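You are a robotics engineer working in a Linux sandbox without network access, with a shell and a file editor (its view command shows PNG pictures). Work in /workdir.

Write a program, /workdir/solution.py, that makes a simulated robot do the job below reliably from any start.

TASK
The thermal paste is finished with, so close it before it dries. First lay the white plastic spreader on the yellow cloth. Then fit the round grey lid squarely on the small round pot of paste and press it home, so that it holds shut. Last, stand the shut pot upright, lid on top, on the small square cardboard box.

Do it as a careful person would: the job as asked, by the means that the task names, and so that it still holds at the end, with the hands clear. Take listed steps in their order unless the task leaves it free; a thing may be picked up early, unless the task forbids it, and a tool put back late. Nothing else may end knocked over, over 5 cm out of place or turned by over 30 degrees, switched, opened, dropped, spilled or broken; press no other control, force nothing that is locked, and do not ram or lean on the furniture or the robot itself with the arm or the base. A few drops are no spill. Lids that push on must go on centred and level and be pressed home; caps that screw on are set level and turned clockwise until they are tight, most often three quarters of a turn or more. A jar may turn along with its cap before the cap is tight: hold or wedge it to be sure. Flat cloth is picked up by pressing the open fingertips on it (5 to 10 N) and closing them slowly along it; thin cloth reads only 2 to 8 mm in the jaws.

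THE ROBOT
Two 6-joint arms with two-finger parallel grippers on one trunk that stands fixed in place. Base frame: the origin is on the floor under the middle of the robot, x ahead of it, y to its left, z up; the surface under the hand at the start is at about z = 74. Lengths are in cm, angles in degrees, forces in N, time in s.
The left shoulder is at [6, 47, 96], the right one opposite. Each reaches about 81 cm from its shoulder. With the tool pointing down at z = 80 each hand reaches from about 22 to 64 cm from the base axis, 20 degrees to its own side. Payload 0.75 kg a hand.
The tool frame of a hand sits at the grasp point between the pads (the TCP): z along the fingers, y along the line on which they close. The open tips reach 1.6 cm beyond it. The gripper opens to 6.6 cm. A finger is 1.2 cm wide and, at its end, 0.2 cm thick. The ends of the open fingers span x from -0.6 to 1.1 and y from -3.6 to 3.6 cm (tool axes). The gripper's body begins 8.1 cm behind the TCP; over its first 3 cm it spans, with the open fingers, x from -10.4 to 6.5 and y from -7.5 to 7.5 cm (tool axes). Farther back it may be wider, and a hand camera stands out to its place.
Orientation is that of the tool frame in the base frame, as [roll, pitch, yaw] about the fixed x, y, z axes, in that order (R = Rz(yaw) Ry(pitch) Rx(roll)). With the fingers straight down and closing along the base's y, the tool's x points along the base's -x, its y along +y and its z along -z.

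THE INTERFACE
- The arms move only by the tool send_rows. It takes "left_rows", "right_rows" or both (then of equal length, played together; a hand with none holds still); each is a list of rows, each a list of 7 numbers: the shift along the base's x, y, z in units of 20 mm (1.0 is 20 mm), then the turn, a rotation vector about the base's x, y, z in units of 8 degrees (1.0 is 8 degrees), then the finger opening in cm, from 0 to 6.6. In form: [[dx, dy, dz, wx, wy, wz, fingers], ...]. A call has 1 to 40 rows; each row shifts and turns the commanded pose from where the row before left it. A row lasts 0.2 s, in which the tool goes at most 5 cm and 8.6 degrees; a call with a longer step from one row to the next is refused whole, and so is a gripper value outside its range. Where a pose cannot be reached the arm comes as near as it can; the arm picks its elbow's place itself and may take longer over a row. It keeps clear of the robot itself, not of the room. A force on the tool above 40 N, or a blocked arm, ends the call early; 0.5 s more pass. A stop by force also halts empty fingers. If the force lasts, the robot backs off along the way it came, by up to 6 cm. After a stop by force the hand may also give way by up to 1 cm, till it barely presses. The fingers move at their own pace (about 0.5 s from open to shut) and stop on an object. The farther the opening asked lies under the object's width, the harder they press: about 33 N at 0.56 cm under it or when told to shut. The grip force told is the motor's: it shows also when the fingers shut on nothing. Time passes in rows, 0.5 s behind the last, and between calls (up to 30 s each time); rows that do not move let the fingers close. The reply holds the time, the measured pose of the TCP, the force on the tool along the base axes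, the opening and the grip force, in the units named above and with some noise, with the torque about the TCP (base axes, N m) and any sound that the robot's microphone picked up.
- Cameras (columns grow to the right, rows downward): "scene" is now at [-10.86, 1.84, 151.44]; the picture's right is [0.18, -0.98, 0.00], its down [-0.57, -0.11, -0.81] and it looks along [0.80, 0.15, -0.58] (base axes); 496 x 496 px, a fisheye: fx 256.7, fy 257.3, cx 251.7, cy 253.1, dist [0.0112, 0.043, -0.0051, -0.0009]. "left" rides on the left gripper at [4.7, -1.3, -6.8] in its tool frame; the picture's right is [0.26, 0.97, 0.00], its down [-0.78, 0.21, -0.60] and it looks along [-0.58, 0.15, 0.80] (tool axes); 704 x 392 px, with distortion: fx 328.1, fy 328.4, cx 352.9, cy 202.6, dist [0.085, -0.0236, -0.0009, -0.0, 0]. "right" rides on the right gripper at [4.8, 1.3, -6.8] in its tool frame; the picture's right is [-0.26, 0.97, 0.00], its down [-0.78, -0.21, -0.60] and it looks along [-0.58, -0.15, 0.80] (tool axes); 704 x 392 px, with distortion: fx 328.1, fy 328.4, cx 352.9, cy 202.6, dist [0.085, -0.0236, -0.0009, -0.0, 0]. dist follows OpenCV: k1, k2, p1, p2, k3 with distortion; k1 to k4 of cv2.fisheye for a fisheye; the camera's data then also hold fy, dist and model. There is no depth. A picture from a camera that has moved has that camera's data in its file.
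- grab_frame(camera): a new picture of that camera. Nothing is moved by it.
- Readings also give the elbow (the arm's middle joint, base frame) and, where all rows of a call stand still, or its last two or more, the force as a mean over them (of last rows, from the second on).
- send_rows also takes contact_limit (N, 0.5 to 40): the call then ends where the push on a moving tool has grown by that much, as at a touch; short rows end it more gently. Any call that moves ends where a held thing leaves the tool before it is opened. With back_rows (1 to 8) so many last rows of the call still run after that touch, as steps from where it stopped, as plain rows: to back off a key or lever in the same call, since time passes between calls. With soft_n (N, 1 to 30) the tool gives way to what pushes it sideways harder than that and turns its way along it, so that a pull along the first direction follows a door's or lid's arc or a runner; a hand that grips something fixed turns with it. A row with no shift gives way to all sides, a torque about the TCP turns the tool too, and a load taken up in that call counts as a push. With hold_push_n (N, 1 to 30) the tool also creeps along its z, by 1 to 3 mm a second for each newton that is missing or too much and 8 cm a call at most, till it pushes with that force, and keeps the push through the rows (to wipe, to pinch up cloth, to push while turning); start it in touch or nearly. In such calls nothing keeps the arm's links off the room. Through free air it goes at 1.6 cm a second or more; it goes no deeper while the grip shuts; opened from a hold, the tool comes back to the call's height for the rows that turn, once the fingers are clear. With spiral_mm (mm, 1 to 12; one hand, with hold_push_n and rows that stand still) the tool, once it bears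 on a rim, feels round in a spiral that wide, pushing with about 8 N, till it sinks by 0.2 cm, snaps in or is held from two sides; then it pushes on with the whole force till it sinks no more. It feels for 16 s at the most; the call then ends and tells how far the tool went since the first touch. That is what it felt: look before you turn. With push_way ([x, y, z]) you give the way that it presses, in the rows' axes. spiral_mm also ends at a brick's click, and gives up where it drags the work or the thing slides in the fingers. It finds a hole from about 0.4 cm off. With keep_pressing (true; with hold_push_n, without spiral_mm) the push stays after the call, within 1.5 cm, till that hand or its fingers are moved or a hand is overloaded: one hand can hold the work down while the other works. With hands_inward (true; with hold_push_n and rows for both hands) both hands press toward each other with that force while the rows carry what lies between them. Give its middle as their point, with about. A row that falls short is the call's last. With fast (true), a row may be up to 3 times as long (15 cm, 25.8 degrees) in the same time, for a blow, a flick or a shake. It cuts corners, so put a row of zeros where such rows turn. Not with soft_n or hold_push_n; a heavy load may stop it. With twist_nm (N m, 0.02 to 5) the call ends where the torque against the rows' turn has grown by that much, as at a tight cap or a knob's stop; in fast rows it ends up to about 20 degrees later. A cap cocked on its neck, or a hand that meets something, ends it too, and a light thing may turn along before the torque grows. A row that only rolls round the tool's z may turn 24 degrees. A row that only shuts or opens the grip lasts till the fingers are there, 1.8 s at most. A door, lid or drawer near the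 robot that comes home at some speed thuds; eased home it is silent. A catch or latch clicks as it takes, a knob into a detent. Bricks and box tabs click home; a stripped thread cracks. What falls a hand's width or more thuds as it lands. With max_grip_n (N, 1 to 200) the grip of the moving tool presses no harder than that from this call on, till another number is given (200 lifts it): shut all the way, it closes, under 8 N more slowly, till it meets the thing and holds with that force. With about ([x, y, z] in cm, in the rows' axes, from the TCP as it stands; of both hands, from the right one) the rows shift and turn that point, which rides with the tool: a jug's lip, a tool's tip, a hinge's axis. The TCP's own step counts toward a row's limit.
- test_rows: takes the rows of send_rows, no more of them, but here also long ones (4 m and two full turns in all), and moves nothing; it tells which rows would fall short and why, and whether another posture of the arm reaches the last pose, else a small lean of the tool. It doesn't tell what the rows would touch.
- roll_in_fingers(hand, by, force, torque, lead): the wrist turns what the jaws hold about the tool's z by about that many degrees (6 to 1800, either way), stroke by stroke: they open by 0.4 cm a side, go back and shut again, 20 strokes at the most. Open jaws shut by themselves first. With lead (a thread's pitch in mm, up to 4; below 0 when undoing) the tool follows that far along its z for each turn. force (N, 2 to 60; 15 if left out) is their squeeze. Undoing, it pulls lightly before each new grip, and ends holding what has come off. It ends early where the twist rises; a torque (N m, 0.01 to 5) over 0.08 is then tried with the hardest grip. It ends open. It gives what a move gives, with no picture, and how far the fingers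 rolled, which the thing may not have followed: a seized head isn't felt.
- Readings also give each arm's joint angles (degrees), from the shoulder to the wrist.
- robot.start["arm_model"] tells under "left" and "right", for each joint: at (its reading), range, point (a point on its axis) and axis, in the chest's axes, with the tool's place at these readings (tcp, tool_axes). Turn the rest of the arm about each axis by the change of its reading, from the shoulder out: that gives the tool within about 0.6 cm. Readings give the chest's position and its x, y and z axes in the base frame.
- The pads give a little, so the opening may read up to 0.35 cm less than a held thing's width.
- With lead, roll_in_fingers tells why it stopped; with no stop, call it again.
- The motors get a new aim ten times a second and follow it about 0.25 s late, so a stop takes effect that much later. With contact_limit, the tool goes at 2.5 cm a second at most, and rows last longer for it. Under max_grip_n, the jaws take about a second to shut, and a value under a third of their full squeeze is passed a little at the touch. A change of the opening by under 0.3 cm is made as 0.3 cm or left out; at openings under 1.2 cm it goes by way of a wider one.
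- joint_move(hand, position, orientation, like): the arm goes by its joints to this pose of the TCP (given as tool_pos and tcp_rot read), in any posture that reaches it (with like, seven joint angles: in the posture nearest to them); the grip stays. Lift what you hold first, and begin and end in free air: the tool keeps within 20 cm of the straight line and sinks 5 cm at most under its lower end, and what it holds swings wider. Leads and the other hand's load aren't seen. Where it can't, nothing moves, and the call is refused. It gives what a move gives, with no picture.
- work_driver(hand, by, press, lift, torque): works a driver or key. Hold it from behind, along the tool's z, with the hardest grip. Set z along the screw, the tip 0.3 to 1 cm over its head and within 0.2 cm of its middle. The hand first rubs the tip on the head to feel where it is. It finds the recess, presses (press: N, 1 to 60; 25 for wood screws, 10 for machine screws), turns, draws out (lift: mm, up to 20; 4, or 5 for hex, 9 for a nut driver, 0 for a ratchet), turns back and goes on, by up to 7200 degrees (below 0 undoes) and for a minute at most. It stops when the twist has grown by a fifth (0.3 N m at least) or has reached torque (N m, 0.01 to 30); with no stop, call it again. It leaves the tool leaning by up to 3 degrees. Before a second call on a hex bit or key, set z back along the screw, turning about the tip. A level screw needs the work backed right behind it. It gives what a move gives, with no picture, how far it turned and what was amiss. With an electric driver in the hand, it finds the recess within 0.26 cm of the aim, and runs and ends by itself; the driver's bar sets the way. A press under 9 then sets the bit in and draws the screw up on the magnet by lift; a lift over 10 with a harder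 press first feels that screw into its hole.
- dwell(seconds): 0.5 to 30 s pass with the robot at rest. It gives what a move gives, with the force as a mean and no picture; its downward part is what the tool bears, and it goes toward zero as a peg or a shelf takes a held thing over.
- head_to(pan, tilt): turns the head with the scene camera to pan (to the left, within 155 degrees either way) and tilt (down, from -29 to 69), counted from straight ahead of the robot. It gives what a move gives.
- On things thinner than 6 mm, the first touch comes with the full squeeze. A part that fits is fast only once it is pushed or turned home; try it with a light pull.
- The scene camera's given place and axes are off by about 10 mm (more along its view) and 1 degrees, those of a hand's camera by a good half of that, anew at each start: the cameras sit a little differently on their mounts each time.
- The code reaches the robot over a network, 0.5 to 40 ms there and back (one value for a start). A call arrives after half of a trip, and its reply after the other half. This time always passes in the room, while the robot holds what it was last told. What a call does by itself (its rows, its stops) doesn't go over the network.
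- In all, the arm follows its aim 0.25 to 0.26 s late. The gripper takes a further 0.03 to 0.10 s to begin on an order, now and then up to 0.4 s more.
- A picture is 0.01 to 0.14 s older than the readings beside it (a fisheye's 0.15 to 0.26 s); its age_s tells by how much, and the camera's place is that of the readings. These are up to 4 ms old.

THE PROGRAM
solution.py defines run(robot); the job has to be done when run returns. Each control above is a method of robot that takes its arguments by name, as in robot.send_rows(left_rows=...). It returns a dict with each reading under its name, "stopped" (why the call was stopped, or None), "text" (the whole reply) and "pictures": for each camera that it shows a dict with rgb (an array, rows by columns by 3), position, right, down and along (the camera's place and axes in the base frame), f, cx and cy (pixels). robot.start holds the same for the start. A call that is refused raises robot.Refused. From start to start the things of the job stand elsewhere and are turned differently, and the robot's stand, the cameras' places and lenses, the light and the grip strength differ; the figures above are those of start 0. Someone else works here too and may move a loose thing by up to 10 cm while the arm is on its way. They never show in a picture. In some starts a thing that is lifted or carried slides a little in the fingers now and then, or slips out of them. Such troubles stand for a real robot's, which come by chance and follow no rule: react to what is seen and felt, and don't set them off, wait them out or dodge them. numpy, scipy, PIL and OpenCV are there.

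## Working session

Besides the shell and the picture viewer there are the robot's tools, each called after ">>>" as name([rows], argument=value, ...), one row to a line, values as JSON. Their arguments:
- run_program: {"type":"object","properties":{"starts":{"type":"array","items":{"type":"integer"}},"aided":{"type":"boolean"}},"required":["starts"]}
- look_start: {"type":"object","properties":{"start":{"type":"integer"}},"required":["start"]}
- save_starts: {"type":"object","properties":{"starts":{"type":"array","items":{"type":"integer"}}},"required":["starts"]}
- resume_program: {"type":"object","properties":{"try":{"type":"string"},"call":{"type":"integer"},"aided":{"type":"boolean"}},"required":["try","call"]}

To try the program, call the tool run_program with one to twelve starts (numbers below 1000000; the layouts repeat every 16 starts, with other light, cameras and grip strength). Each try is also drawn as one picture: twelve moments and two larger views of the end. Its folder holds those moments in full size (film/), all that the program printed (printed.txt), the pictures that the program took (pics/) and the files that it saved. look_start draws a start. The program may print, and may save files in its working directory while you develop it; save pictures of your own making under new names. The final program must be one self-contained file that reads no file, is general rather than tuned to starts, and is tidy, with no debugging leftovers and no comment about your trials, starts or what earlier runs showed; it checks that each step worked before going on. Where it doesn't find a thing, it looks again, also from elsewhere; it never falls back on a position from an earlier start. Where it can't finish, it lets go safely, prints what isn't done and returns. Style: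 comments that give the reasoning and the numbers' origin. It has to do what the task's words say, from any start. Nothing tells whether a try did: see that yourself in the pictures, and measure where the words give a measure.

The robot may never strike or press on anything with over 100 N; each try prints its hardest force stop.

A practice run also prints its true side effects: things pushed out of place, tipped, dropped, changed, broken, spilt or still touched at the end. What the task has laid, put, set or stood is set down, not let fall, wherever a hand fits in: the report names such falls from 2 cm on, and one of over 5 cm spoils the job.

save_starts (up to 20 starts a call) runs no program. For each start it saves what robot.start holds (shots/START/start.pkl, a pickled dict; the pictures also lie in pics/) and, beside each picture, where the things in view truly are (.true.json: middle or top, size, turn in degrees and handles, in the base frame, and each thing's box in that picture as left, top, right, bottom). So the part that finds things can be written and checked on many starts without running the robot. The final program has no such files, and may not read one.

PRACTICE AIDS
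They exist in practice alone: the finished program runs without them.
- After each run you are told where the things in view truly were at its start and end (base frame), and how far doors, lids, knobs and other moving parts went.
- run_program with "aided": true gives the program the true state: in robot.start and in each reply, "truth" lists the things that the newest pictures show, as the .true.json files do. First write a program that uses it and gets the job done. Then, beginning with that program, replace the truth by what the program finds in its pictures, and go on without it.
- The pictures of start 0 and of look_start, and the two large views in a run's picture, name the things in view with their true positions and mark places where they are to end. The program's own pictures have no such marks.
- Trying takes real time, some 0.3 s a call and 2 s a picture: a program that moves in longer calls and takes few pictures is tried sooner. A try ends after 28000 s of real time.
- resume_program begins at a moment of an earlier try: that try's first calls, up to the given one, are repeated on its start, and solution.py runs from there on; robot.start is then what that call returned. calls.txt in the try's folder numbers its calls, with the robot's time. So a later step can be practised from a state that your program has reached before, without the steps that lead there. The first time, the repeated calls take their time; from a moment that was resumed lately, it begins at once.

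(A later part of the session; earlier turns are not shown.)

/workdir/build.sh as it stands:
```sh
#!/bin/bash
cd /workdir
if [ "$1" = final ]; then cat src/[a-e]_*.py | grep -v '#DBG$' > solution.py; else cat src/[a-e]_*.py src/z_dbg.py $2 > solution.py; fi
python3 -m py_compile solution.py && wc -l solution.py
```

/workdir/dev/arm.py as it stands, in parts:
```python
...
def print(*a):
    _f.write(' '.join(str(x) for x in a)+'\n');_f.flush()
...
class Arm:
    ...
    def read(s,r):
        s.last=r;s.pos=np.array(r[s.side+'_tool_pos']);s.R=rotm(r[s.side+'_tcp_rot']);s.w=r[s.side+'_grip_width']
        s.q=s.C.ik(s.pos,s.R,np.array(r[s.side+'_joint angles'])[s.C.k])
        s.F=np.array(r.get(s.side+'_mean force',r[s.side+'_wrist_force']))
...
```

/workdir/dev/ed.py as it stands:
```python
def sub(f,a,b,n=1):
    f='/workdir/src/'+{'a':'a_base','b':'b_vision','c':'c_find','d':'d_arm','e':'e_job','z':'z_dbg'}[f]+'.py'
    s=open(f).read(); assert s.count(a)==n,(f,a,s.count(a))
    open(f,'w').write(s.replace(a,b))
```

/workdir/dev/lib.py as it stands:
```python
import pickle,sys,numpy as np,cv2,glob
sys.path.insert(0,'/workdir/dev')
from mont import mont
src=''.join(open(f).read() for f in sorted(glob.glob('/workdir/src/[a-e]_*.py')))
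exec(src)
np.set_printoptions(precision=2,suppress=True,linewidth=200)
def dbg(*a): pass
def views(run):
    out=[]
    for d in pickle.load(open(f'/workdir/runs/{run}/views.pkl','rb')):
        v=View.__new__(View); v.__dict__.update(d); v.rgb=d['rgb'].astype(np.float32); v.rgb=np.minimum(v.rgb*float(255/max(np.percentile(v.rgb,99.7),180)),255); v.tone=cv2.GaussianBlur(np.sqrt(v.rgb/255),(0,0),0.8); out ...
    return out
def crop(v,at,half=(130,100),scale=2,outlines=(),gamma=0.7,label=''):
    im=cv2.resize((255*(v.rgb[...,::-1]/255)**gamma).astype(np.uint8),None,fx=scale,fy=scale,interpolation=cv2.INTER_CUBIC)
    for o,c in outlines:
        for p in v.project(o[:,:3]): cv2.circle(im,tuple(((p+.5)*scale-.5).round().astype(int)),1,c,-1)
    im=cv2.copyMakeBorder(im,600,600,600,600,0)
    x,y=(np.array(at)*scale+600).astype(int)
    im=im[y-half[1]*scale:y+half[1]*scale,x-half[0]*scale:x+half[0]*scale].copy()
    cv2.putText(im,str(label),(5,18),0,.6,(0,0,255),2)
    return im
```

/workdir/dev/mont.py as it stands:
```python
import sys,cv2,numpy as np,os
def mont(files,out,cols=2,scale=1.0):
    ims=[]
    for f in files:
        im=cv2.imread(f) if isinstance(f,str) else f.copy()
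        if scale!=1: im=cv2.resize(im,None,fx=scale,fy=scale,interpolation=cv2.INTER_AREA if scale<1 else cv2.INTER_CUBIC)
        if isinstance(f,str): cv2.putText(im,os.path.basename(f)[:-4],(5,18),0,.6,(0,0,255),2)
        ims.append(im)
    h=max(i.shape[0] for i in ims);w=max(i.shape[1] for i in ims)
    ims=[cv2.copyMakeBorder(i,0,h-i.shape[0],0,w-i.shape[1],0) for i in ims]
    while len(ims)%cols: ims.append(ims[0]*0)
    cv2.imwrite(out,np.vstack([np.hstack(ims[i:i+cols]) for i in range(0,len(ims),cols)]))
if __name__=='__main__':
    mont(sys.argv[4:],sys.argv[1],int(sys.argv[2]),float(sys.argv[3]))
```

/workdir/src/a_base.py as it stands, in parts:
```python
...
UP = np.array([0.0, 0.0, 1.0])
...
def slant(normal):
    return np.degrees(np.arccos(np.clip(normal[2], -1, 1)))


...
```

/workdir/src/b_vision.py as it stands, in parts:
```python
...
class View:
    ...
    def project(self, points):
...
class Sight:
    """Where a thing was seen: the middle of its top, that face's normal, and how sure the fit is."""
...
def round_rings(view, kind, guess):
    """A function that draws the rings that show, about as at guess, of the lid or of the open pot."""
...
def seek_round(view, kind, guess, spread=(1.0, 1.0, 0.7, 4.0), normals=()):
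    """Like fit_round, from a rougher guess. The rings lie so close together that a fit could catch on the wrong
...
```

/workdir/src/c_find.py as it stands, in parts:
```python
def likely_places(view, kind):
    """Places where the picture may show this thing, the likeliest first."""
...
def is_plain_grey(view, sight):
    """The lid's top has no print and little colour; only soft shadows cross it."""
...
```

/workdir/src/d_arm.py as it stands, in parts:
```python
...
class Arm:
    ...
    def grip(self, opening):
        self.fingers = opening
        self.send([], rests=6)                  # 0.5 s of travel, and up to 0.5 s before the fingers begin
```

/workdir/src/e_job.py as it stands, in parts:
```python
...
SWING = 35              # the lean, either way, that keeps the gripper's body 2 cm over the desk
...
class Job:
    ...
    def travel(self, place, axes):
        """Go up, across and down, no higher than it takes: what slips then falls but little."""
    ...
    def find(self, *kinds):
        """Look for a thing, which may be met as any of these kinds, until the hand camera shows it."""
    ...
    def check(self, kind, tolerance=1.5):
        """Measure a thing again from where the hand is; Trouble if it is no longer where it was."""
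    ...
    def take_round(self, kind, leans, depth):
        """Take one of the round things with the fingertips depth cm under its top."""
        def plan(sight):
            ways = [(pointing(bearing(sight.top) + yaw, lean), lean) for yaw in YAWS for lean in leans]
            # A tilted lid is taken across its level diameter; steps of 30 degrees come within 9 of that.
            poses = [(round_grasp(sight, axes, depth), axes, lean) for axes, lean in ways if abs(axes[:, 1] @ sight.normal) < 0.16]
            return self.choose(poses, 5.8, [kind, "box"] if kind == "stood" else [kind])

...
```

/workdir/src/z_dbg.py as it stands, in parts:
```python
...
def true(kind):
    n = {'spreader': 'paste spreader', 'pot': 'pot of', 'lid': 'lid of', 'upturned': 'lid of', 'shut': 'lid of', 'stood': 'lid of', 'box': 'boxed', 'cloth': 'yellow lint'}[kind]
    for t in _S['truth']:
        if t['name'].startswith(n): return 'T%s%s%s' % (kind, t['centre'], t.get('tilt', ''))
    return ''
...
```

>>> run_program(starts=[3,4,5,7,10,12,13,15], aided=true)

```text
start 3: the program ran to its end; ended at 80 s after 64 calls; force stops 0; side effects: none; picture: runs/039_start3/film.png
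truly, at the start (base frame, cm): paste spreader middle [34.7, -21.6, 74.2], turned 116.0 degrees; yellow lint-free cloth middle [40.5, -1.3, 74.1], its own corners [[32.3, -9.6, 74.1], [47.7, -9.5, 74.1], [48.2, 6.0, 74.1], [32.8, 5.9, 74.1]], 100% lying open; pot of thermal paste middle [44.9, -25.5, 74.9], turned 103.0 degrees; boxed cooler middle [57.6, -31.4, 78.5], turned 64.0 degrees; lid of the paste pot middle [46.0, -34.0, 74.3], turned 0.0 degrees; network card middle [57.2, -54.9, 75.1], turned 0.0 degrees; yellow-tagged hard disk middle [58.8, 2.5, 75.3], turned 90.0 degrees; usb stick middle [66.0, -18.0, 74.4], turned 0.0 degrees; white-tagged hard disk middle [58.8, 14.5, 75.3], turned 90.0 degrees
truly, at the end (base frame, cm): paste spreader middle [34.7, -21.6, 74.2], turned 116.0 degrees; yellow lint-free cloth middle [40.5, -1.3, 74.1], its own corners [[32.3, -9.6, 74.1], [47.7, -9.5, 74.1], [48.2, 6.0, 74.1], [32.8, 5.9, 74.1]], 100% lying open; pot of thermal paste middle [44.9, -25.5, 74.9], turned 103.0 degrees; boxed cooler middle [57.6, -31.4, 78.5], turned 64.0 degrees; lid of the paste pot middle [45.9, -34.1, 74.3], turned 0.0 degrees; network card middle [57.2, -54.9, 75.1], turned 0.0 degrees; dusting brush middle [71.0, -56.7, 74.6], turned 90.0 degrees; eight gigabyte memory module middle [55.0, -70.0, 74.4], turned 0.0 degrees; yellow-tagged hard disk middle [58.8, 2.5, 75.3], turned 90.0 degrees; green antistatic mat top [66.0, -58.0, 74.2], turned 0.0 degrees; case screw middle [56.0, 47.1, 74.8], turned 17.0 degrees; screw dish middle [56.0, 48.0, 74.9], turned 0.0 degrees
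truly, parts that move: bottle of cleaning alcohol trigger turns from 0 (shut) to 20 (open) degrees: -0 at the start, -0 to -0 on the way, -0 at the end
Trying again, since there is no way for the hand to get there.
Trying again, since there is no way for the hand to get there.
Trying again, since there is no way for the hand to get there.
Trying again, since there is no way for the hand to get there.
Trying again, since there is no way for the hand to get there.
Trying again, since there is no way for the hand to get there.
Not done: the pot is not shut; the pot is not on the box.

start 4: the program ran to its end; ended at 85 s after 68 calls; force stops 0; side effects: none; picture: runs/039_start4/film.png
truly, at the start (base frame, cm): paste spreader middle [28.0, -18.4, 74.2], turned -137.0 degrees; yellow lint-free cloth middle [30.5, 3.7, 74.1], its own corners [[22.3, -4.6, 74.1], [37.7, -4.5, 74.1], [38.2, 11.0, 74.1], [22.8, 10.9, 74.1]], 100% lying open; pot of thermal paste middle [35.9, -20.5, 74.9], turned 50.0 degrees; boxed cooler middle [50.0, -28.6, 78.5], turned -29.0 degrees; lid of the paste pot middle [36.0, -29.0, 74.3], turned 0.0 degrees; network card middle [47.2, -49.9, 75.1], turned 0.0 degrees; yellow-tagged hard disk middle [48.8, 7.5, 75.3], turned 90.0 degrees; usb stick middle [56.0, -13.0, 74.4], turned 0.0 degrees; white-tagged hard disk middle [48.8, 19.5, 75.3], turned 90.0 degrees; dusting brush middle [61.0, -51.7, 74.6], turned 90.0 degrees; bottle of cleaning alcohol trigger middle [60.9, 28.0, 92.0], turned to -0.0 degrees (shut 0.0, open 20.0)
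truly, at the end (base frame, cm): paste spreader middle [28.0, -18.4, 74.2], turned -137.0 degrees; yellow lint-free cloth middle [30.5, 3.7, 74.1], its own corners [[22.3, -4.6, 74.1], [37.7, -4.5, 74.1], [38.2, 11.0, 74.1], [22.8, 10.9, 74.1]], 100% lying open; pot of thermal paste middle [35.9, -20.5, 74.9], turned 50.0 degrees; boxed cooler middle [50.0, -28.6, 78.5], turned -29.0 degrees; lid of the paste pot middle [36.1, -28.9, 74.3], turned 1.0 degrees; network card middle [47.2, -49.9, 75.1], turned 0.0 degrees; usb stick middle [56.0, -13.0, 74.4], turned 0.0 degrees; dusting brush middle [61.0, -51.7, 74.6], turned 90.0 degrees; bottle of cleaning alcohol trigger middle [60.9, 28.0, 92.0], turned to -0.0 degrees (shut 0.0, open 20.0); case screw middle [44.0, 51.9, 74.8], turned 0.0 degrees; eight gigabyte memory module middle [45.0, -65.0, 74.4], turned 0.0 degrees; yellow-tagged hard disk middle [48.8, 7.5, 75.3], turned 90.0 degrees; case screw middle [44.0, 54.2, 74.8], turned 51.0 degrees; case screw middle [46.0, 52.1, 74.8], turned 17.0 degrees; screw dish middle [46.0, 53.0, 74.9], turned 0.0 degrees; case screw middle [46.0, 54.0, 74.8], turned 68.0 degrees
truly, parts that move: bottle of cleaning alcohol trigger turns from 0 (shut) to 20 (open) degrees: -0 at the start, -0 to -0 on the way, -0 at the end
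Trying again, since there is no way for the hand to get there.
Trying again, since there is no way for the hand to get there.
Trying again, since there is no way for the hand to get there.
Trying again, since there is no way for the hand to get there.
Trying again, since there is no way for the hand to get there.
Trying again, since there is no way for the hand to get there.
Not done: the pot is not shut; the pot is not on the box.

start 5: the program ran to its end; ended at 65 s after 49 calls; force stops 0; side effects: paste lid is still touched; picture: runs/039_start5/film.png
truly, at the start (base frame, cm): paste spreader middle [40.0, -12.8, 74.2], turned 13.0 degrees; yellow lint-free cloth middle [35.5, 3.7, 74.1], its own corners [[27.3, -4.6, 74.1], [42.7, -4.5, 74.1], [43.2, 11.0, 74.1], [27.8, 10.9, 74.1]], 100% lying open; pot of thermal paste middle [33.3, -20.6, 74.9], turned -12.0 degrees; boxed cooler middle [67.1, -29.2, 78.5], turned -26.0 degrees; lid of the paste pot middle [41.0, -29.0, 74.3], turned 0.0 degrees; network card middle [52.2, -49.9, 75.1], turned 0.0 degrees; usb stick middle [61.0, -13.0, 74.4], turned 0.0 degrees; yellow-tagged hard disk middle [53.8, 7.5, 75.3], turned 90.0 degrees; dusting brush middle [66.0, -51.7, 74.6], turned 90.0 degrees; white-tagged hard disk middle [53.8, 19.5, 75.3], turned 90.0 degrees; eight gigabyte memory module middle [50.0, -65.0, 74.4], turned 0.0 degrees
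truly, at the end (base frame, cm): paste spreader middle [40.0, -12.8, 74.2], turned 13.0 degrees; yellow lint-free cloth middle [35.5, 3.7, 74.1], its own corners [[27.3, -4.6, 74.1], [42.7, -4.5, 74.1], [43.2, 11.0, 74.1], [27.8, 10.9, 74.1]], 100% lying open; pot of thermal paste middle [33.3, -20.6, 74.9], turned -12.0 degrees; boxed cooler middle [67.1, -29.2, 78.5], turned -26.0 degrees; lid of the paste pot middle [40.9, -29.0, 76.3], turned 0.0 degrees; network card middle [52.2, -49.9, 75.1], turned 0.0 degrees; usb stick middle [61.0, -13.0, 74.4], turned 0.0 degrees; dusting brush middle [66.0, -51.7, 74.6], turned 90.0 degrees; eight gigabyte memory module middle [50.0, -65.0, 74.4], turned 0.0 degrees; yellow-tagged hard disk middle [53.8, 7.5, 75.3], turned 90.0 degrees; screw dish middle [51.0, 53.0, 74.9], turned 0.0 degrees; bottle of cleaning alcohol trigger middle [65.9, 28.0, 92.0], turned to -0.0 degrees (shut 0.0, open 20.0); white-tagged hard disk middle [53.8, 19.5, 75.3], turned 90.0 degrees
truly, parts that move: bottle of cleaning alcohol trigger turns from 0 (shut) to 20 (open) degrees: -0 at the start, -0 to -0 on the way, -0 at the end; monitor power button slides from 0 (shut) to 2 (open) mm: -0 at the start, -0 to -0 on the way, -0 at the end
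Trying again, since the lid is not where it was.

start 7: the program ran to its end; ended at 124 s after 103 calls; force stops 0; side effects: paste lid is still touched; picture: runs/039_start7/film.png
truly, at the start (base frame, cm): paste spreader middle [31.7, -11.0, 74.2], turned -26.0 degrees; yellow lint-free cloth middle [30.5, 3.7, 74.1], its own corners [[22.3, -4.6, 74.1], [37.7, -4.5, 74.1], [38.2, 11.0, 74.1], [22.8, 10.9, 74.1]], 100% lying open; pot of thermal paste middle [33.2, -21.4, 74.9], turned -148.0 degrees; boxed cooler middle [53.9, -29.0, 78.5], turned 172.0 degrees; lid of the paste pot middle [36.0, -29.0, 74.3], turned 0.0 degrees; usb stick middle [56.0, -13.0, 74.4], turned 0.0 degrees; network card middle [47.2, -49.9, 75.1], turned 0.0 degrees; yellow-tagged hard disk middle [48.8, 7.5, 75.3], turned 90.0 degrees; white-tagged hard disk middle [48.8, 19.5, 75.3], turned 90.0 degrees; dusting brush middle [61.0, -51.7, 74.6], turned 90.0 degrees; bottle of cleaning alcohol trigger middle [60.9, 28.0, 92.0], turned to -0.0 degrees (shut 0.0, open 20.0); test monitor middle [83.8, -19.5, 93.2], turned 0.0 degrees
truly, at the end (base frame, cm): paste spreader middle [31.7, -11.0, 74.2], turned -26.0 degrees; yellow lint-free cloth middle [30.5, 3.7, 74.1], its own corners [[22.3, -4.6, 74.1], [37.7, -4.5, 74.1], [38.2, 11.0, 74.1], [22.8, 10.9, 74.1]], 100% lying open; pot of thermal paste middle [38.6, -21.8, 74.9], turned -148.0 degrees; boxed cooler middle [53.9, -29.0, 78.5], turned 172.0 degrees; lid of the paste pot middle [36.0, -28.8, 76.3], turned -26.0 degrees; network card middle [47.2, -49.9, 75.1], turned 0.0 degrees; usb stick middle [56.0, -13.0, 74.4], turned 0.0 degrees; dusting brush middle [61.0, -51.7, 74.6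], turned 90.0 degrees; eight gigabyte memory module middle [45.0, -65.0, 74.4], turned 0.0 degrees; bottle of cleaning alcohol trigger middle [60.9, 28.0, 92.0], turned to -0.0 degrees (shut 0.0, open 20.0); case screw middle [44.0, 51.9, 74.8], turned 0.0 degrees; case screw middle [44.0, 54.2, 74.8], turned 51.0 degrees; yellow-tagged hard disk middle [48.8, 7.5, 75.3], turned 90.0 degrees; case screw middle [46.0, 52.1, 74.8], turned 17.0 degrees; screw dish middle [46.0, 53.0, 74.9], turned 0.0 degrees; case screw middle [46.0, 54.0, 74.8], turned 68.0 degrees
truly, parts that move: bottle of cleaning alcohol trigger turns from 0 (shut) to 20 (open) degrees: -0 at the start, -0 to -0 on the way, -0 at the end

start 10: the program ran to its end; ended at 121 s after 94 calls; force stops 0; side effects: paste lid is still touched; picture: runs/039_start10/film.png
truly, at the start (base frame, cm): paste spreader middle [36.2, -8.5, 74.2], turned 145.0 degrees; yellow lint-free cloth middle [40.5, 3.7, 74.1], its own corners [[32.3, -4.6, 74.1], [47.7, -4.5, 74.1], [48.2, 11.0, 74.1], [32.8, 10.9, 74.1]], 100% lying open; pot of thermal paste middle [34.9, -21.2, 74.9], turned 144.0 degrees; boxed cooler middle [72.2, -32.3, 78.5], turned 90.0 degrees; lid of the paste pot middle [46.0, -29.0, 74.3], turned 0.0 degrees; yellow-tagged hard disk middle [58.8, 7.5, 75.3], turned 90.0 degrees
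truly, at the end (base frame, cm): paste spreader middle [36.2, -8.5, 74.2], turned 145.0 degrees; yellow lint-free cloth middle [40.5, 3.7, 74.1], its own corners [[32.3, -4.6, 74.1], [47.7, -4.5, 74.1], [48.2, 11.0, 74.1], [32.8, 10.9, 74.1]], 100% lying open; pot of thermal paste middle [34.9, -21.2, 74.9], turned 144.0 degrees; boxed cooler middle [72.2, -32.3, 78.5], turned 90.0 degrees; lid of the paste pot middle [47.5, -28.2, 76.3], turned 83.0 degrees; usb stick middle [66.0, -13.0, 74.4], turned 0.0 degrees; network card middle [57.2, -49.9, 75.1], turned 0.0 degrees; yellow-tagged hard disk middle [58.8, 7.5, 75.3], turned 90.0 degrees; eight gigabyte memory module middle [55.0, -65.0, 74.4], turned 0.0 degrees; screw dish middle [56.0, 53.0, 74.9], turned 0.0 degrees
truly, parts that move: power supply rocker switch turns from -11 (shut) to 11 (open) degrees: -11 at the start, -11 to -11 on the way, -11 at the end; bottle of cleaning alcohol trigger turns from 0 (shut) to 20 (open) degrees: -0 at the start, -0 to -0 on the way, -0 at the end; monitor power button slides from 0 (shut) to 2 (open) mm: -0 at the start, -0 to -0 on the way, -0 at the end

start 12: the program ran to its end; ended at 135 s after 103 calls; force stops 0; side effects: paste lid is still touched; picture: runs/039_start12/film.png
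truly, at the start (base frame, cm): paste spreader middle [35.3, -8.9, 74.2], turned 136.0 degrees; yellow lint-free cloth middle [35.5, 3.7, 74.1], its own corners [[27.3, -4.6, 74.1], [42.7, -4.5, 74.1], [43.2, 11.0, 74.1], [27.8, 10.9, 74.1]], 100% lying open; pot of thermal paste middle [33.4, -27.5, 74.9], turned -41.0 degrees; boxed cooler middle [60.1, -29.3, 78.5], turned 125.0 degrees; lid of the paste pot middle [41.0, -29.0, 74.3], turned 0.0 degrees; yellow-tagged hard disk middle [53.8, 7.5, 75.3], turned 90.0 degrees; usb stick middle [61.0, -13.0, 74.4], turned 0.0 degrees; white-tagged hard disk middle [53.8, 19.5, 75.3], turned 90.0 degrees; network card middle [52.2, -49.9, 75.1], turned 0.0 degrees
truly, at the end (base frame, cm): paste spreader middle [35.3, -8.9, 74.2], turned 136.0 degrees; yellow lint-free cloth middle [35.5, 3.7, 74.1], its own corners [[27.3, -4.6, 74.1], [42.7, -4.5, 74.1], [43.2, 11.0, 74.1], [27.8, 10.9, 74.1]], 100% lying open; pot of thermal paste middle [33.4, -27.5, 74.9], turned -41.0 degrees; boxed cooler middle [60.1, -29.3, 78.5], turned 125.0 degrees; lid of the paste pot middle [40.8, -29.6, 76.3], turned -4.0 degrees; network card middle [52.2, -49.9, 75.1], turned 0.0 degrees; usb stick middle [61.0, -13.0, 74.4], turned 0.0 degrees; dusting brush middle [66.0, -51.7, 74.6], turned 90.0 degrees; eight gigabyte memory module middle [50.0, -65.0, 74.4], turned 0.0 degrees; yellow-tagged hard disk middle [53.8, 7.5, 75.3], turned 90.0 degrees; case screw middle [49.0, 51.9, 74.8], turned 0.0 degrees; case screw middle [49.0, 54.2, 74.8], turned 51.0 degrees; case screw middle [51.0, 52.1, 74.8], turned 17.0 degrees; bottle of cleaning alcohol trigger middle [65.9, 28.0, 92.0], turned to -0.0 degrees (shut 0.0, open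 20.0); screw dish middle [51.0, 53.0, 74.9], turned 0.0 degrees; case screw middle [51.0, 54.0, 74.8], turned 68.0 degrees
truly, parts that move: bottle of cleaning alcohol trigger turns from 0 (shut) to 20 (open) degrees: -0 at the start, -0 to -0 on the way, -0 at the end; monitor power button slides from 0 (shut) to 2 (open) mm: -0 at the start, -0 to -0 on the way, -0 at the end

start 13: the program ran to its end; ended at 1620 s after 715 calls; force stops 0; side effects: none; picture: runs/039_start13/film.png
truly, at the start (base frame, cm): paste spreader middle [38.2, -21.4, 74.2], turned 164.0 degrees; yellow lint-free cloth middle [40.5, 3.7, 74.1], its own corners [[32.3, -4.6, 74.1], [47.7, -4.5, 74.1], [48.2, 11.0, 74.1], [32.8, 10.9, 74.1]], 100% lying open; pot of thermal paste middle [47.9, -16.5, 74.9], turned 176.0 degrees; boxed cooler middle [65.5, -29.3, 78.5], turned -117.0 degrees; lid of the paste pot middle [46.0, -29.0, 74.3], turned 0.0 degrees; yellow-tagged hard disk middle [58.8, 7.5, 75.3], turned 90.0 degrees; network card middle [57.2, -49.9, 75.1], turned 0.0 degrees; white-tagged hard disk middle [58.8, 19.5, 75.3], turned 90.0 degrees; usb stick middle [66.0, -13.0, 74.4], turned 0.0 degrees; dusting brush middle [71.0, -51.7, 74.6], turned 90.0 degrees; eight gigabyte memory module middle [55.0, -65.0, 74.4], turned 0.0 degrees
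truly, at the end (base frame, cm): paste spreader middle [38.2, -21.4, 74.2], turned 164.0 degrees; yellow lint-free cloth middle [40.5, 3.7, 74.1], its own corners [[32.3, -4.6, 74.1], [47.7, -4.5, 74.1], [48.2, 11.0, 74.1], [32.8, 10.9, 74.1]], 100% lying open; pot of thermal paste middle [47.9, -16.5, 74.9], turned 176.0 degrees; boxed cooler middle [65.5, -29.1, 78.5], turned -117.0 degrees; lid of the paste pot middle [47.1, -28.0, 76.2], turned 55.0 degrees; yellow-tagged hard disk middle [58.8, 7.5, 75.3], turned 90.0 degrees; usb stick middle [66.0, -13.0, 74.4], turned 0.0 degrees; white-tagged hard disk middle [58.8, 19.5, 75.3], turned 90.0 degrees; case screw middle [54.0, 51.9, 74.8], turned 0.0 degrees; case screw middle [54.0, 54.2, 74.8], turned 51.0 degrees; case screw middle [56.0, 52.1, 74.8], turned 17.0 degrees; screw dish middle [56.0, 53.0, 74.9], turned 0.0 degrees; case screw middle [56.0, 54.0, 74.8], turned 68.0 degrees
truly, parts that move: bottle of cleaning alcohol trigger turns from 0 (shut) to 20 (open) degrees: -0 at the start, -0 to -0 on the way, -0 at the end; monitor power button slides from 0 (shut) to 2 (open) mm: -0 at the start, -0 to -0 on the way, -0 at the end
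Trying again, since the lid was not found.
Trying again, since the lid is not where it was.
Trying again, since the lid was not found.
Trying again, since the lid was not found.
Trying again, since the lid was not found.
Trying again, since the lid was not found.
Trying again, since the lid was not found.
Trying again, since the lid was not found.
Trying again, since the lid was not found.
Trying again, since the lid was not found.
Trying again, since the arm fell short.
Trying again, since the lid was not found.
Trying again, since the lid was not found.
Trying again, since the lid was not found.
Trying again, since the lid was not found.
Not done: the pot is not shut; the pot is not on the box.

start 15: the program ran to its end; ended at 63 s after 49 calls; force stops 0; side effects: paste lid is still touched; picture: runs/039_start15/film.png
truly, at the start (base frame, cm): paste spreader middle [29.7, -20.0, 74.2], turned -179.0 degrees; yellow lint-free cloth middle [30.5, 3.7, 74.1], its own corners [[22.3, -4.6, 74.1], [37.7, -4.5, 74.1], [38.2, 11.0, 74.1], [22.8, 10.9, 74.1]], 100% lying open; pot of thermal paste middle [27.2, -12.6, 74.9], turned -148.0 degrees; boxed cooler middle [62.9, -27.7, 78.5], turned 90.0 degrees; yellow-tagged hard disk middle [48.8, 7.5, 75.3], turned 90.0 degrees; white-tagged hard disk middle [48.8, 19.5, 75.3], turned 90.0 degrees; lid of the paste pot middle [36.0, -29.0, 74.3], turned 0.0 degrees; bottle of cleaning alcohol trigger middle [60.9, 28.0, 92.0], turned to -0.0 degrees (shut 0.0, open 20.0); network card middle [47.2, -49.9, 75.1], turned 0.0 degrees; usb stick middle [56.0, -13.0, 74.4], turned 0.0 degrees; dusting brush middle [61.0, -51.7, 74.6], turned 90.0 degrees; bottle of cleaning alcohol middle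 [64.0, 28.0, 85.2], turned 0.0 degrees; eight gigabyte memory module middle [45.0, -65.0, 74.4], turned 0.0 degrees; dock erase button middle [73.8, 12.0, 80.1], slid to -0.0 (shut 0.0, open 0.2); monitor power button middle [82.2, -38.0, 85.4], slid to -0.0 (shut 0.0, open 0.2)
truly, at the end (base frame, cm): paste spreader middle [29.7, -20.0, 74.2], turned -179.0 degrees; yellow lint-free cloth middle [30.5, 3.7, 74.1], its own corners [[22.3, -4.6, 74.1], [37.7, -4.5, 74.1], [38.2, 11.0, 74.1], [22.8, 10.9, 74.1]], 100% lying open; pot of thermal paste middle [27.2, -12.6, 74.9], turned -148.0 degrees; boxed cooler middle [62.9, -27.7, 78.5], turned 90.0 degrees; lid of the paste pot middle [36.5, -29.1, 76.4], turned 0.0 degrees; network card middle [47.2, -49.9, 75.1], turned 0.0 degrees; usb stick middle [56.0, -13.0, 74.4], turned 0.0 degrees; dusting brush middle [61.0, -51.7, 74.6], turned 90.0 degrees; bottle of cleaning alcohol trigger middle [60.9, 28.0, 92.0], turned to -0.0 degrees (shut 0.0, open 20.0); eight gigabyte memory module middle [45.0, -65.0, 74.4], turned 0.0 degrees; case screw middle [44.0, 51.9, 74.8], turned 0.0 degrees; yellow-tagged hard disk middle [48.8, 7.5, 75.3], turned 90.0 degrees; case screw middle [44.0, 54.2, 74.8], turned 51.0 degrees; case screw middle [46.0, 52.1, 74.8], turned 17.0 degrees; screw dish middle [46.0, 53.0, 74.9], turned 0.0 degrees; case screw middle [46.0, 54.0, 74.8], turned 68.0 degrees
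truly, parts that move: bottle of cleaning alcohol trigger turns from 0 (shut) to 20 (open) degrees: -0 at the start, -0 to -0 on the way, -0 at the end; dock erase button slides from 0 (shut) to 2 (open) mm: -0 at the start, -0 to -0 on the way, -0 at the end; monitor power button slides from 0 (shut) to 2 (open) mm: -0 at the start, -0 to -0 on the way, -0 at the end
Trying again, since the lid is not where it was.
```

```bash
cd /workdir && for d in runs/039_*; do echo "## $d"; grep -h "TROUBLE\|swung\|drawn\|turned T\|STOP\|SHORT\|AGAIN\|Error\|final\|  no " $d/dbg.txt | cut -c1-150 | head -14; done
```

```text
## runs/039_start10
   55 swung Tlid[40.4, -28.2, 76.9]70
   60 drawn [-20.12  -4.25  15.42] Tlid[46.5, -28.7, 75.8]129
   64 turned Tlid[47.1, -28.7, 74.3]180
   91 swung Tlid[47.1, -34.0, 77.2]108
   96 drawn [-12.12 -10.68   9.77] Tlid[47.5, -28.3, 75.5]34
  100 turned Tlid[47.5, -28.0, 74.3]0
  122 final Tlid[47.5, -28.2, 76.3]1
## runs/039_start12
   59 swung Tlid[38.5, -24.5, 76.6]68
   63 drawn [-16.28   4.07  14.57] Tlid[40.6, -29.3, 75.1]159
  104 swung Tlid[38.7, -25.0, 76.1]110
  108 drawn [-18.1    4.59  16.45] Tlid[41.0, -29.5, 75.1]20
  113 turned Tlid[40.8, -29.6, 74.3]0
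  135 final Tlid[40.8, -29.6, 76.3]0
## runs/039_start13
   53 swung Tlid[50.6, -31.3, 76.8]71
   57 drawn [ 6.44 -1.77 14.57] Tlid[47.2, -28.2, 76.1]91
   61 turned Tlid[47.1, -28.0, 76.2]90
   69   no ('lid', 'upturned') at [ 45.82 -28.38  75.55] Tlid[47.1, -28.0, 76.2]90
   73   no ('lid', 'upturned') at [ 45.82 -28.38  75.55] Tlid[47.1, -28.0, 76.2]90
   85   no ('lid', 'upturned') at [ 72.67 -45.    74.7 ] Tlid[47.1, -28.0, 76.2]90
   93   no ('lid', 'upturned') at [ 49.83 -15.83  74.7 ] Tlid[47.1, -28.0, 76.2]90
  101   no ('lid', 'upturned') at [ 72.67 -45.    74.7 ] Tlid[47.1, -28.0, 76.2]90
  110   no ('lid', 'upturned') at [ 49.83 -15.83  74.7 ] Tlid[47.1, -28.0, 76.2]90
  115   no ('lid', 'upturned') at [ 52. -22.  74.] Tlid[47.1, -28.0, 76.2]90
  122   no ('lid', 'upturned') at [ 35. -30.  74.] Tlid[47.1, -28.0, 76.2]90
  124   no ('lid', 'upturned') at [ 52. -38.  74.] Tlid[47.1, -28.0, 76.2]90
  128   no ('lid', 'upturned') at [ 35. -14.  74.] Tlid[47.1, -28.0, 76.2]90
  133   no ('lid', 'upturned') at [50. -5. 74.] Tlid[47.1, -28.0, 76.2]90
## runs/039_start15
   37 TROUBLE the lid is not where it was
   63 final Tlid[36.5, -29.1, 76.4]1
## runs/039_start3
   47 TROUBLE there is no way for the hand to get there
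   49 TROUBLE there is no way for the hand to get there
   52 TROUBLE there is no way for the hand to get there
   55 TROUBLE there is no way for the hand to get there
   58 TROUBLE there is no way for the hand to get there
   60 TROUBLE there is no way for the hand to get there
## runs/039_start4
   49 TROUBLE there is no way for the hand to get there
   52 TROUBLE there is no way for the hand to get there
   54 TROUBLE there is no way for the hand to get there
   57 TROUBLE there is no way for the hand to get there
   60 TROUBLE there is no way for the hand to get there
   62 TROUBLE there is no way for the hand to get there
## runs/039_start5
   37 TROUBLE the lid is not where it was
   65 final Tlid[40.9, -29.0, 76.3]0
## runs/039_start7
   54 swung Tlid[39.0, -32.6, 76.8]68
   58 drawn [ -3.32 -12.22  11.63] Tlid[36.0, -28.6, 75.2]155
   93 swung Tlid[36.7, -33.8, 76.7]112
   97 drawn [ -7.9  -12.62   9.47] Tlid[36.1, -28.8, 75.1]22
  101 turned Tlid[35.9, -28.9, 74.3]0
  124 final Tlid[36.0, -28.8, 76.3]0
```

```bash
cd /workdir && for s in 5 15; do grep -B6 -m1 "TROUBLE" runs/039_start$s/dbg.txt | cut -c1-160; done; cat > dev/f7.py <<'EOF'
exec(open('/workdir/dev/lib.py').read())
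import re
ims=[]
for run in ('039_start5','039_start15'):
    vs=views(run); k=None
    for l in open(f'/workdir/runs/{run}/dbg.txt'):
        m=re.search(r'pic (\d+)',l)
        if m: k=int(m.group(1))
        m=re.search(r'check failed lid Tlid\[([^\]]*)\]',l)
        if m:
            v=vs[k]; c=np.array(eval(m.group(1)))+[0,0,.35]
            for g in [Sight(c,UP)]+likely_places(v,'lid')[:2]:
                lid=seek_round(v,'lid',g); h=seek_round(v,'upturned',lid)
                print(run,k,g.top,'lid',lid.top,round(lid.support,2),lid.shown,'slant',round(slant(lid.normal)),'hollow',round(h.support,2),is_plain_grey(v,lid))
            ims.append(crop(v,v.project(c),half=(200,130),scale=2,outlines=[(round_rings(v,'lid',lid)(lid.top,lid.normal),(0,0,255))]))
cv2.imwrite('/tmp/m.png',np.hstack(ims))
EOF
python3 dev/f7.py
```

```text
   31   saw pot [ 33.26 -19.87  76.  ] yaw 0 slant 0.0 s 0.92 tilt [-1.15  2.25  0.  ] Tpot[33.3, -20.6, 74.9]0
   33   pic 4
   33   saw lid [ 41.09 -28.81  74.71] yaw 0 slant 0.0 s 0.94 tilt [-1.81  2.86 -0.01] Tlid[41.0, -29.0, 74.3]0
   33 choose [ 41.05 -29.55  75.42] [ 26.63 -27.86  84.44] (35,) room 1.50
   37   pic 5
   37   check failed lid Tlid[41.0, -29.0, 74.3]0
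   37 TROUBLE the lid is not where it was
   31   saw pot [ 27.41 -12.84  76.15] yaw 0 slant 0.0 s 1.00 tilt [ 0.76 -2.43  0.  ] Tpot[27.2, -12.6, 74.9]0
   33   pic 4
   33   saw lid [ 36.1  -29.3   74.83] yaw 0 slant 0.0 s 0.96 tilt [-0.86 -2.72  0.04] Tlid[36.0, -29.0, 74.3]0
   33 choose [ 36.11 -30.04  75.54] [ 27.55 -27.33  87.38] (35,) room 1.50
   37   pic 5
   37   check failed lid Tlid[36.0, -29.0, 74.3]0
   37 TROUBLE the lid is not where it was
039_start5 5 [ 41.   -29.    74.65] lid [ 40.6  -29.44  74.7 ] 1.0 44 slant 4 hollow 0.49 True
039_start5 5 [ 40.67 -29.33  74.7 ] lid [ 40.62 -29.4   74.69] 1.0 44 slant 4 hollow 0.49 True
039_start5 5 [58.67 -0.5  74.7 ] lid [56.55 -4.32 76.12] 0.74 105 slant 2 hollow 0.79 False
039_start15 5 [ 36.   -29.    74.65] lid [ 37.11 -28.14  74.52] 0.29 86 slant 2 hollow 0.56 True
039_start15 5 [ 37.33 -27.5   74.7 ] lid [ 36.99 -28.67  75.54] 0.5 100 slant 3 hollow 0.55 True
039_start15 5 [27.   -2.33 74.7 ] lid [26.02  1.87 74.33] 0.82 103 slant 5 hollow 0.77 True
```

View /tmp/m.png

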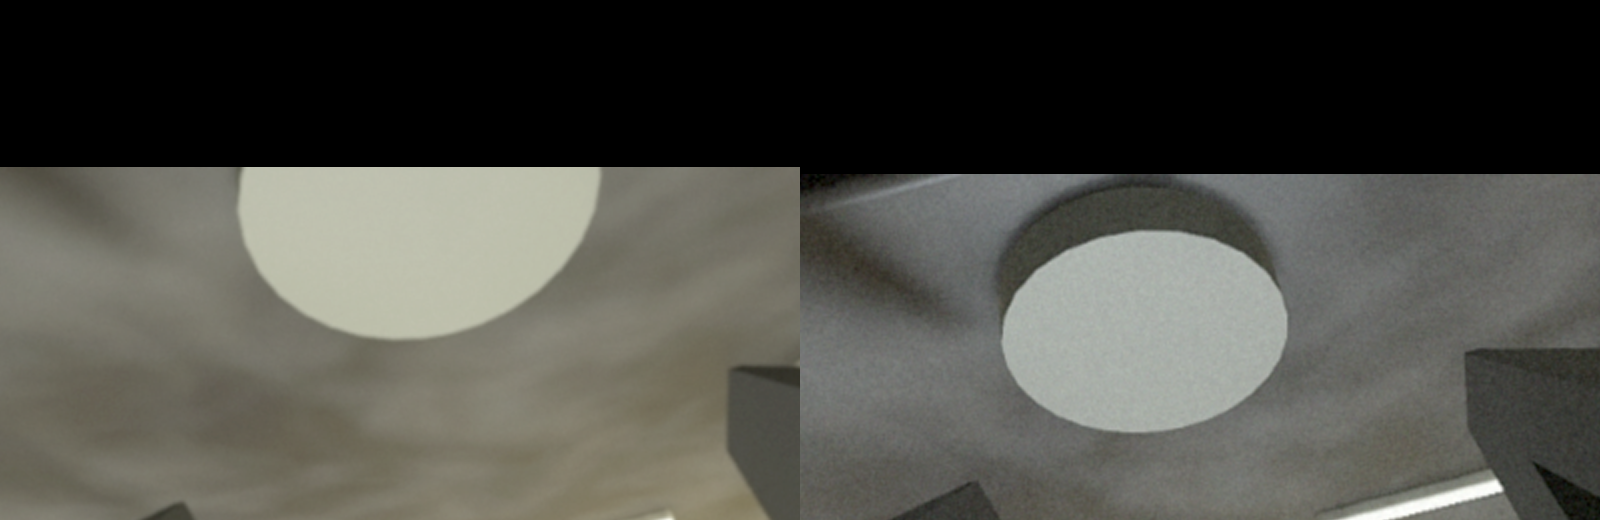

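```bash
cd /workdir && cat > /tmp/e8.py <<'EOF'
import sys,re; sys.path.insert(0,'/workdir/dev')
from ed import sub
sub('e', """        place, axes, lean = plan(self.known[kind])
        self.travel(place + (depth + 2.5) * UP, axes)
        sight = self.check(kind)
        if abs(axes[:, 1] @ sight.normal) > 0.2:
            place, axes, lean = plan(sight)
            self.travel(place + (depth + 2.5) * UP, axes)
            sight = self.check(kind)
""", """        sight = self.known[kind]
        for _ in range(2):
            place, axes, lean = plan(sight)
            # From straight above, a hand that leans far would have the thing beyond its picture's edge.
            self.travel(place + (depth + 2.5) * (UP if lean < 30 else axes[:, 2] / axes[2, 2]), axes)
            sight = self.check(kind)
            if abs(axes[:, 1] @ sight.normal) < 0.2:
                break
""")
sub('e', """        for spot in (self.lid_rest, self.first["lid"]):
""", """        for spot in (self.lid_rest, self.first["lid"], self.first["spreader"]):        # where the desk is bare
""")
sub('e', """        dbg('swung', true('lid'))  #DBG
""", """        dbg('swung', true('lid'))  #DBG
        self.arm.grip(self.arm.opening - 0.15)  # about a third of the full squeeze, or the edge would only skid
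""")
sub('e', """        if tries[step] > (16 if step == job.tend_pot else 6):
""", """        if tries[step] > (16 if step == job.tend_pot else 6) or job.troubles > 6:
""")
EOF
python3 /tmp/e8.py
cat > dev/f6.py <<'EOF'
def _run(robot, _r=_run):
    take_lid, done = Job.take_lid, []
    def first(self):
        if done: return take_lid(self)
        self.lid_rest = self.find('lid').top
        self.take_round('lid', (SWING,), 0.6); self.held.kind = 'upturned'; done.append(1)
    Job.take_lid = first
    prepare = Job.prepare
    def prep(self): prepare(self); self.find('spreader'); self.laid = True; self.first['spreader'] = self.first['spreader'] + [0, 0, 0]
    Job.prepare = prep
    def stop(self): raise SystemExit
    Job.seat_lid = stop
    try: _r(robot)
    except SystemExit: dbg('final', true('lid'))
EOF
sed -i 's/self.find(.spreader.); self.laid = True.*/self.laid = False/' dev/f6.py; ./build.sh dev dev/f6.py
```

```text
1561 solution.py
```

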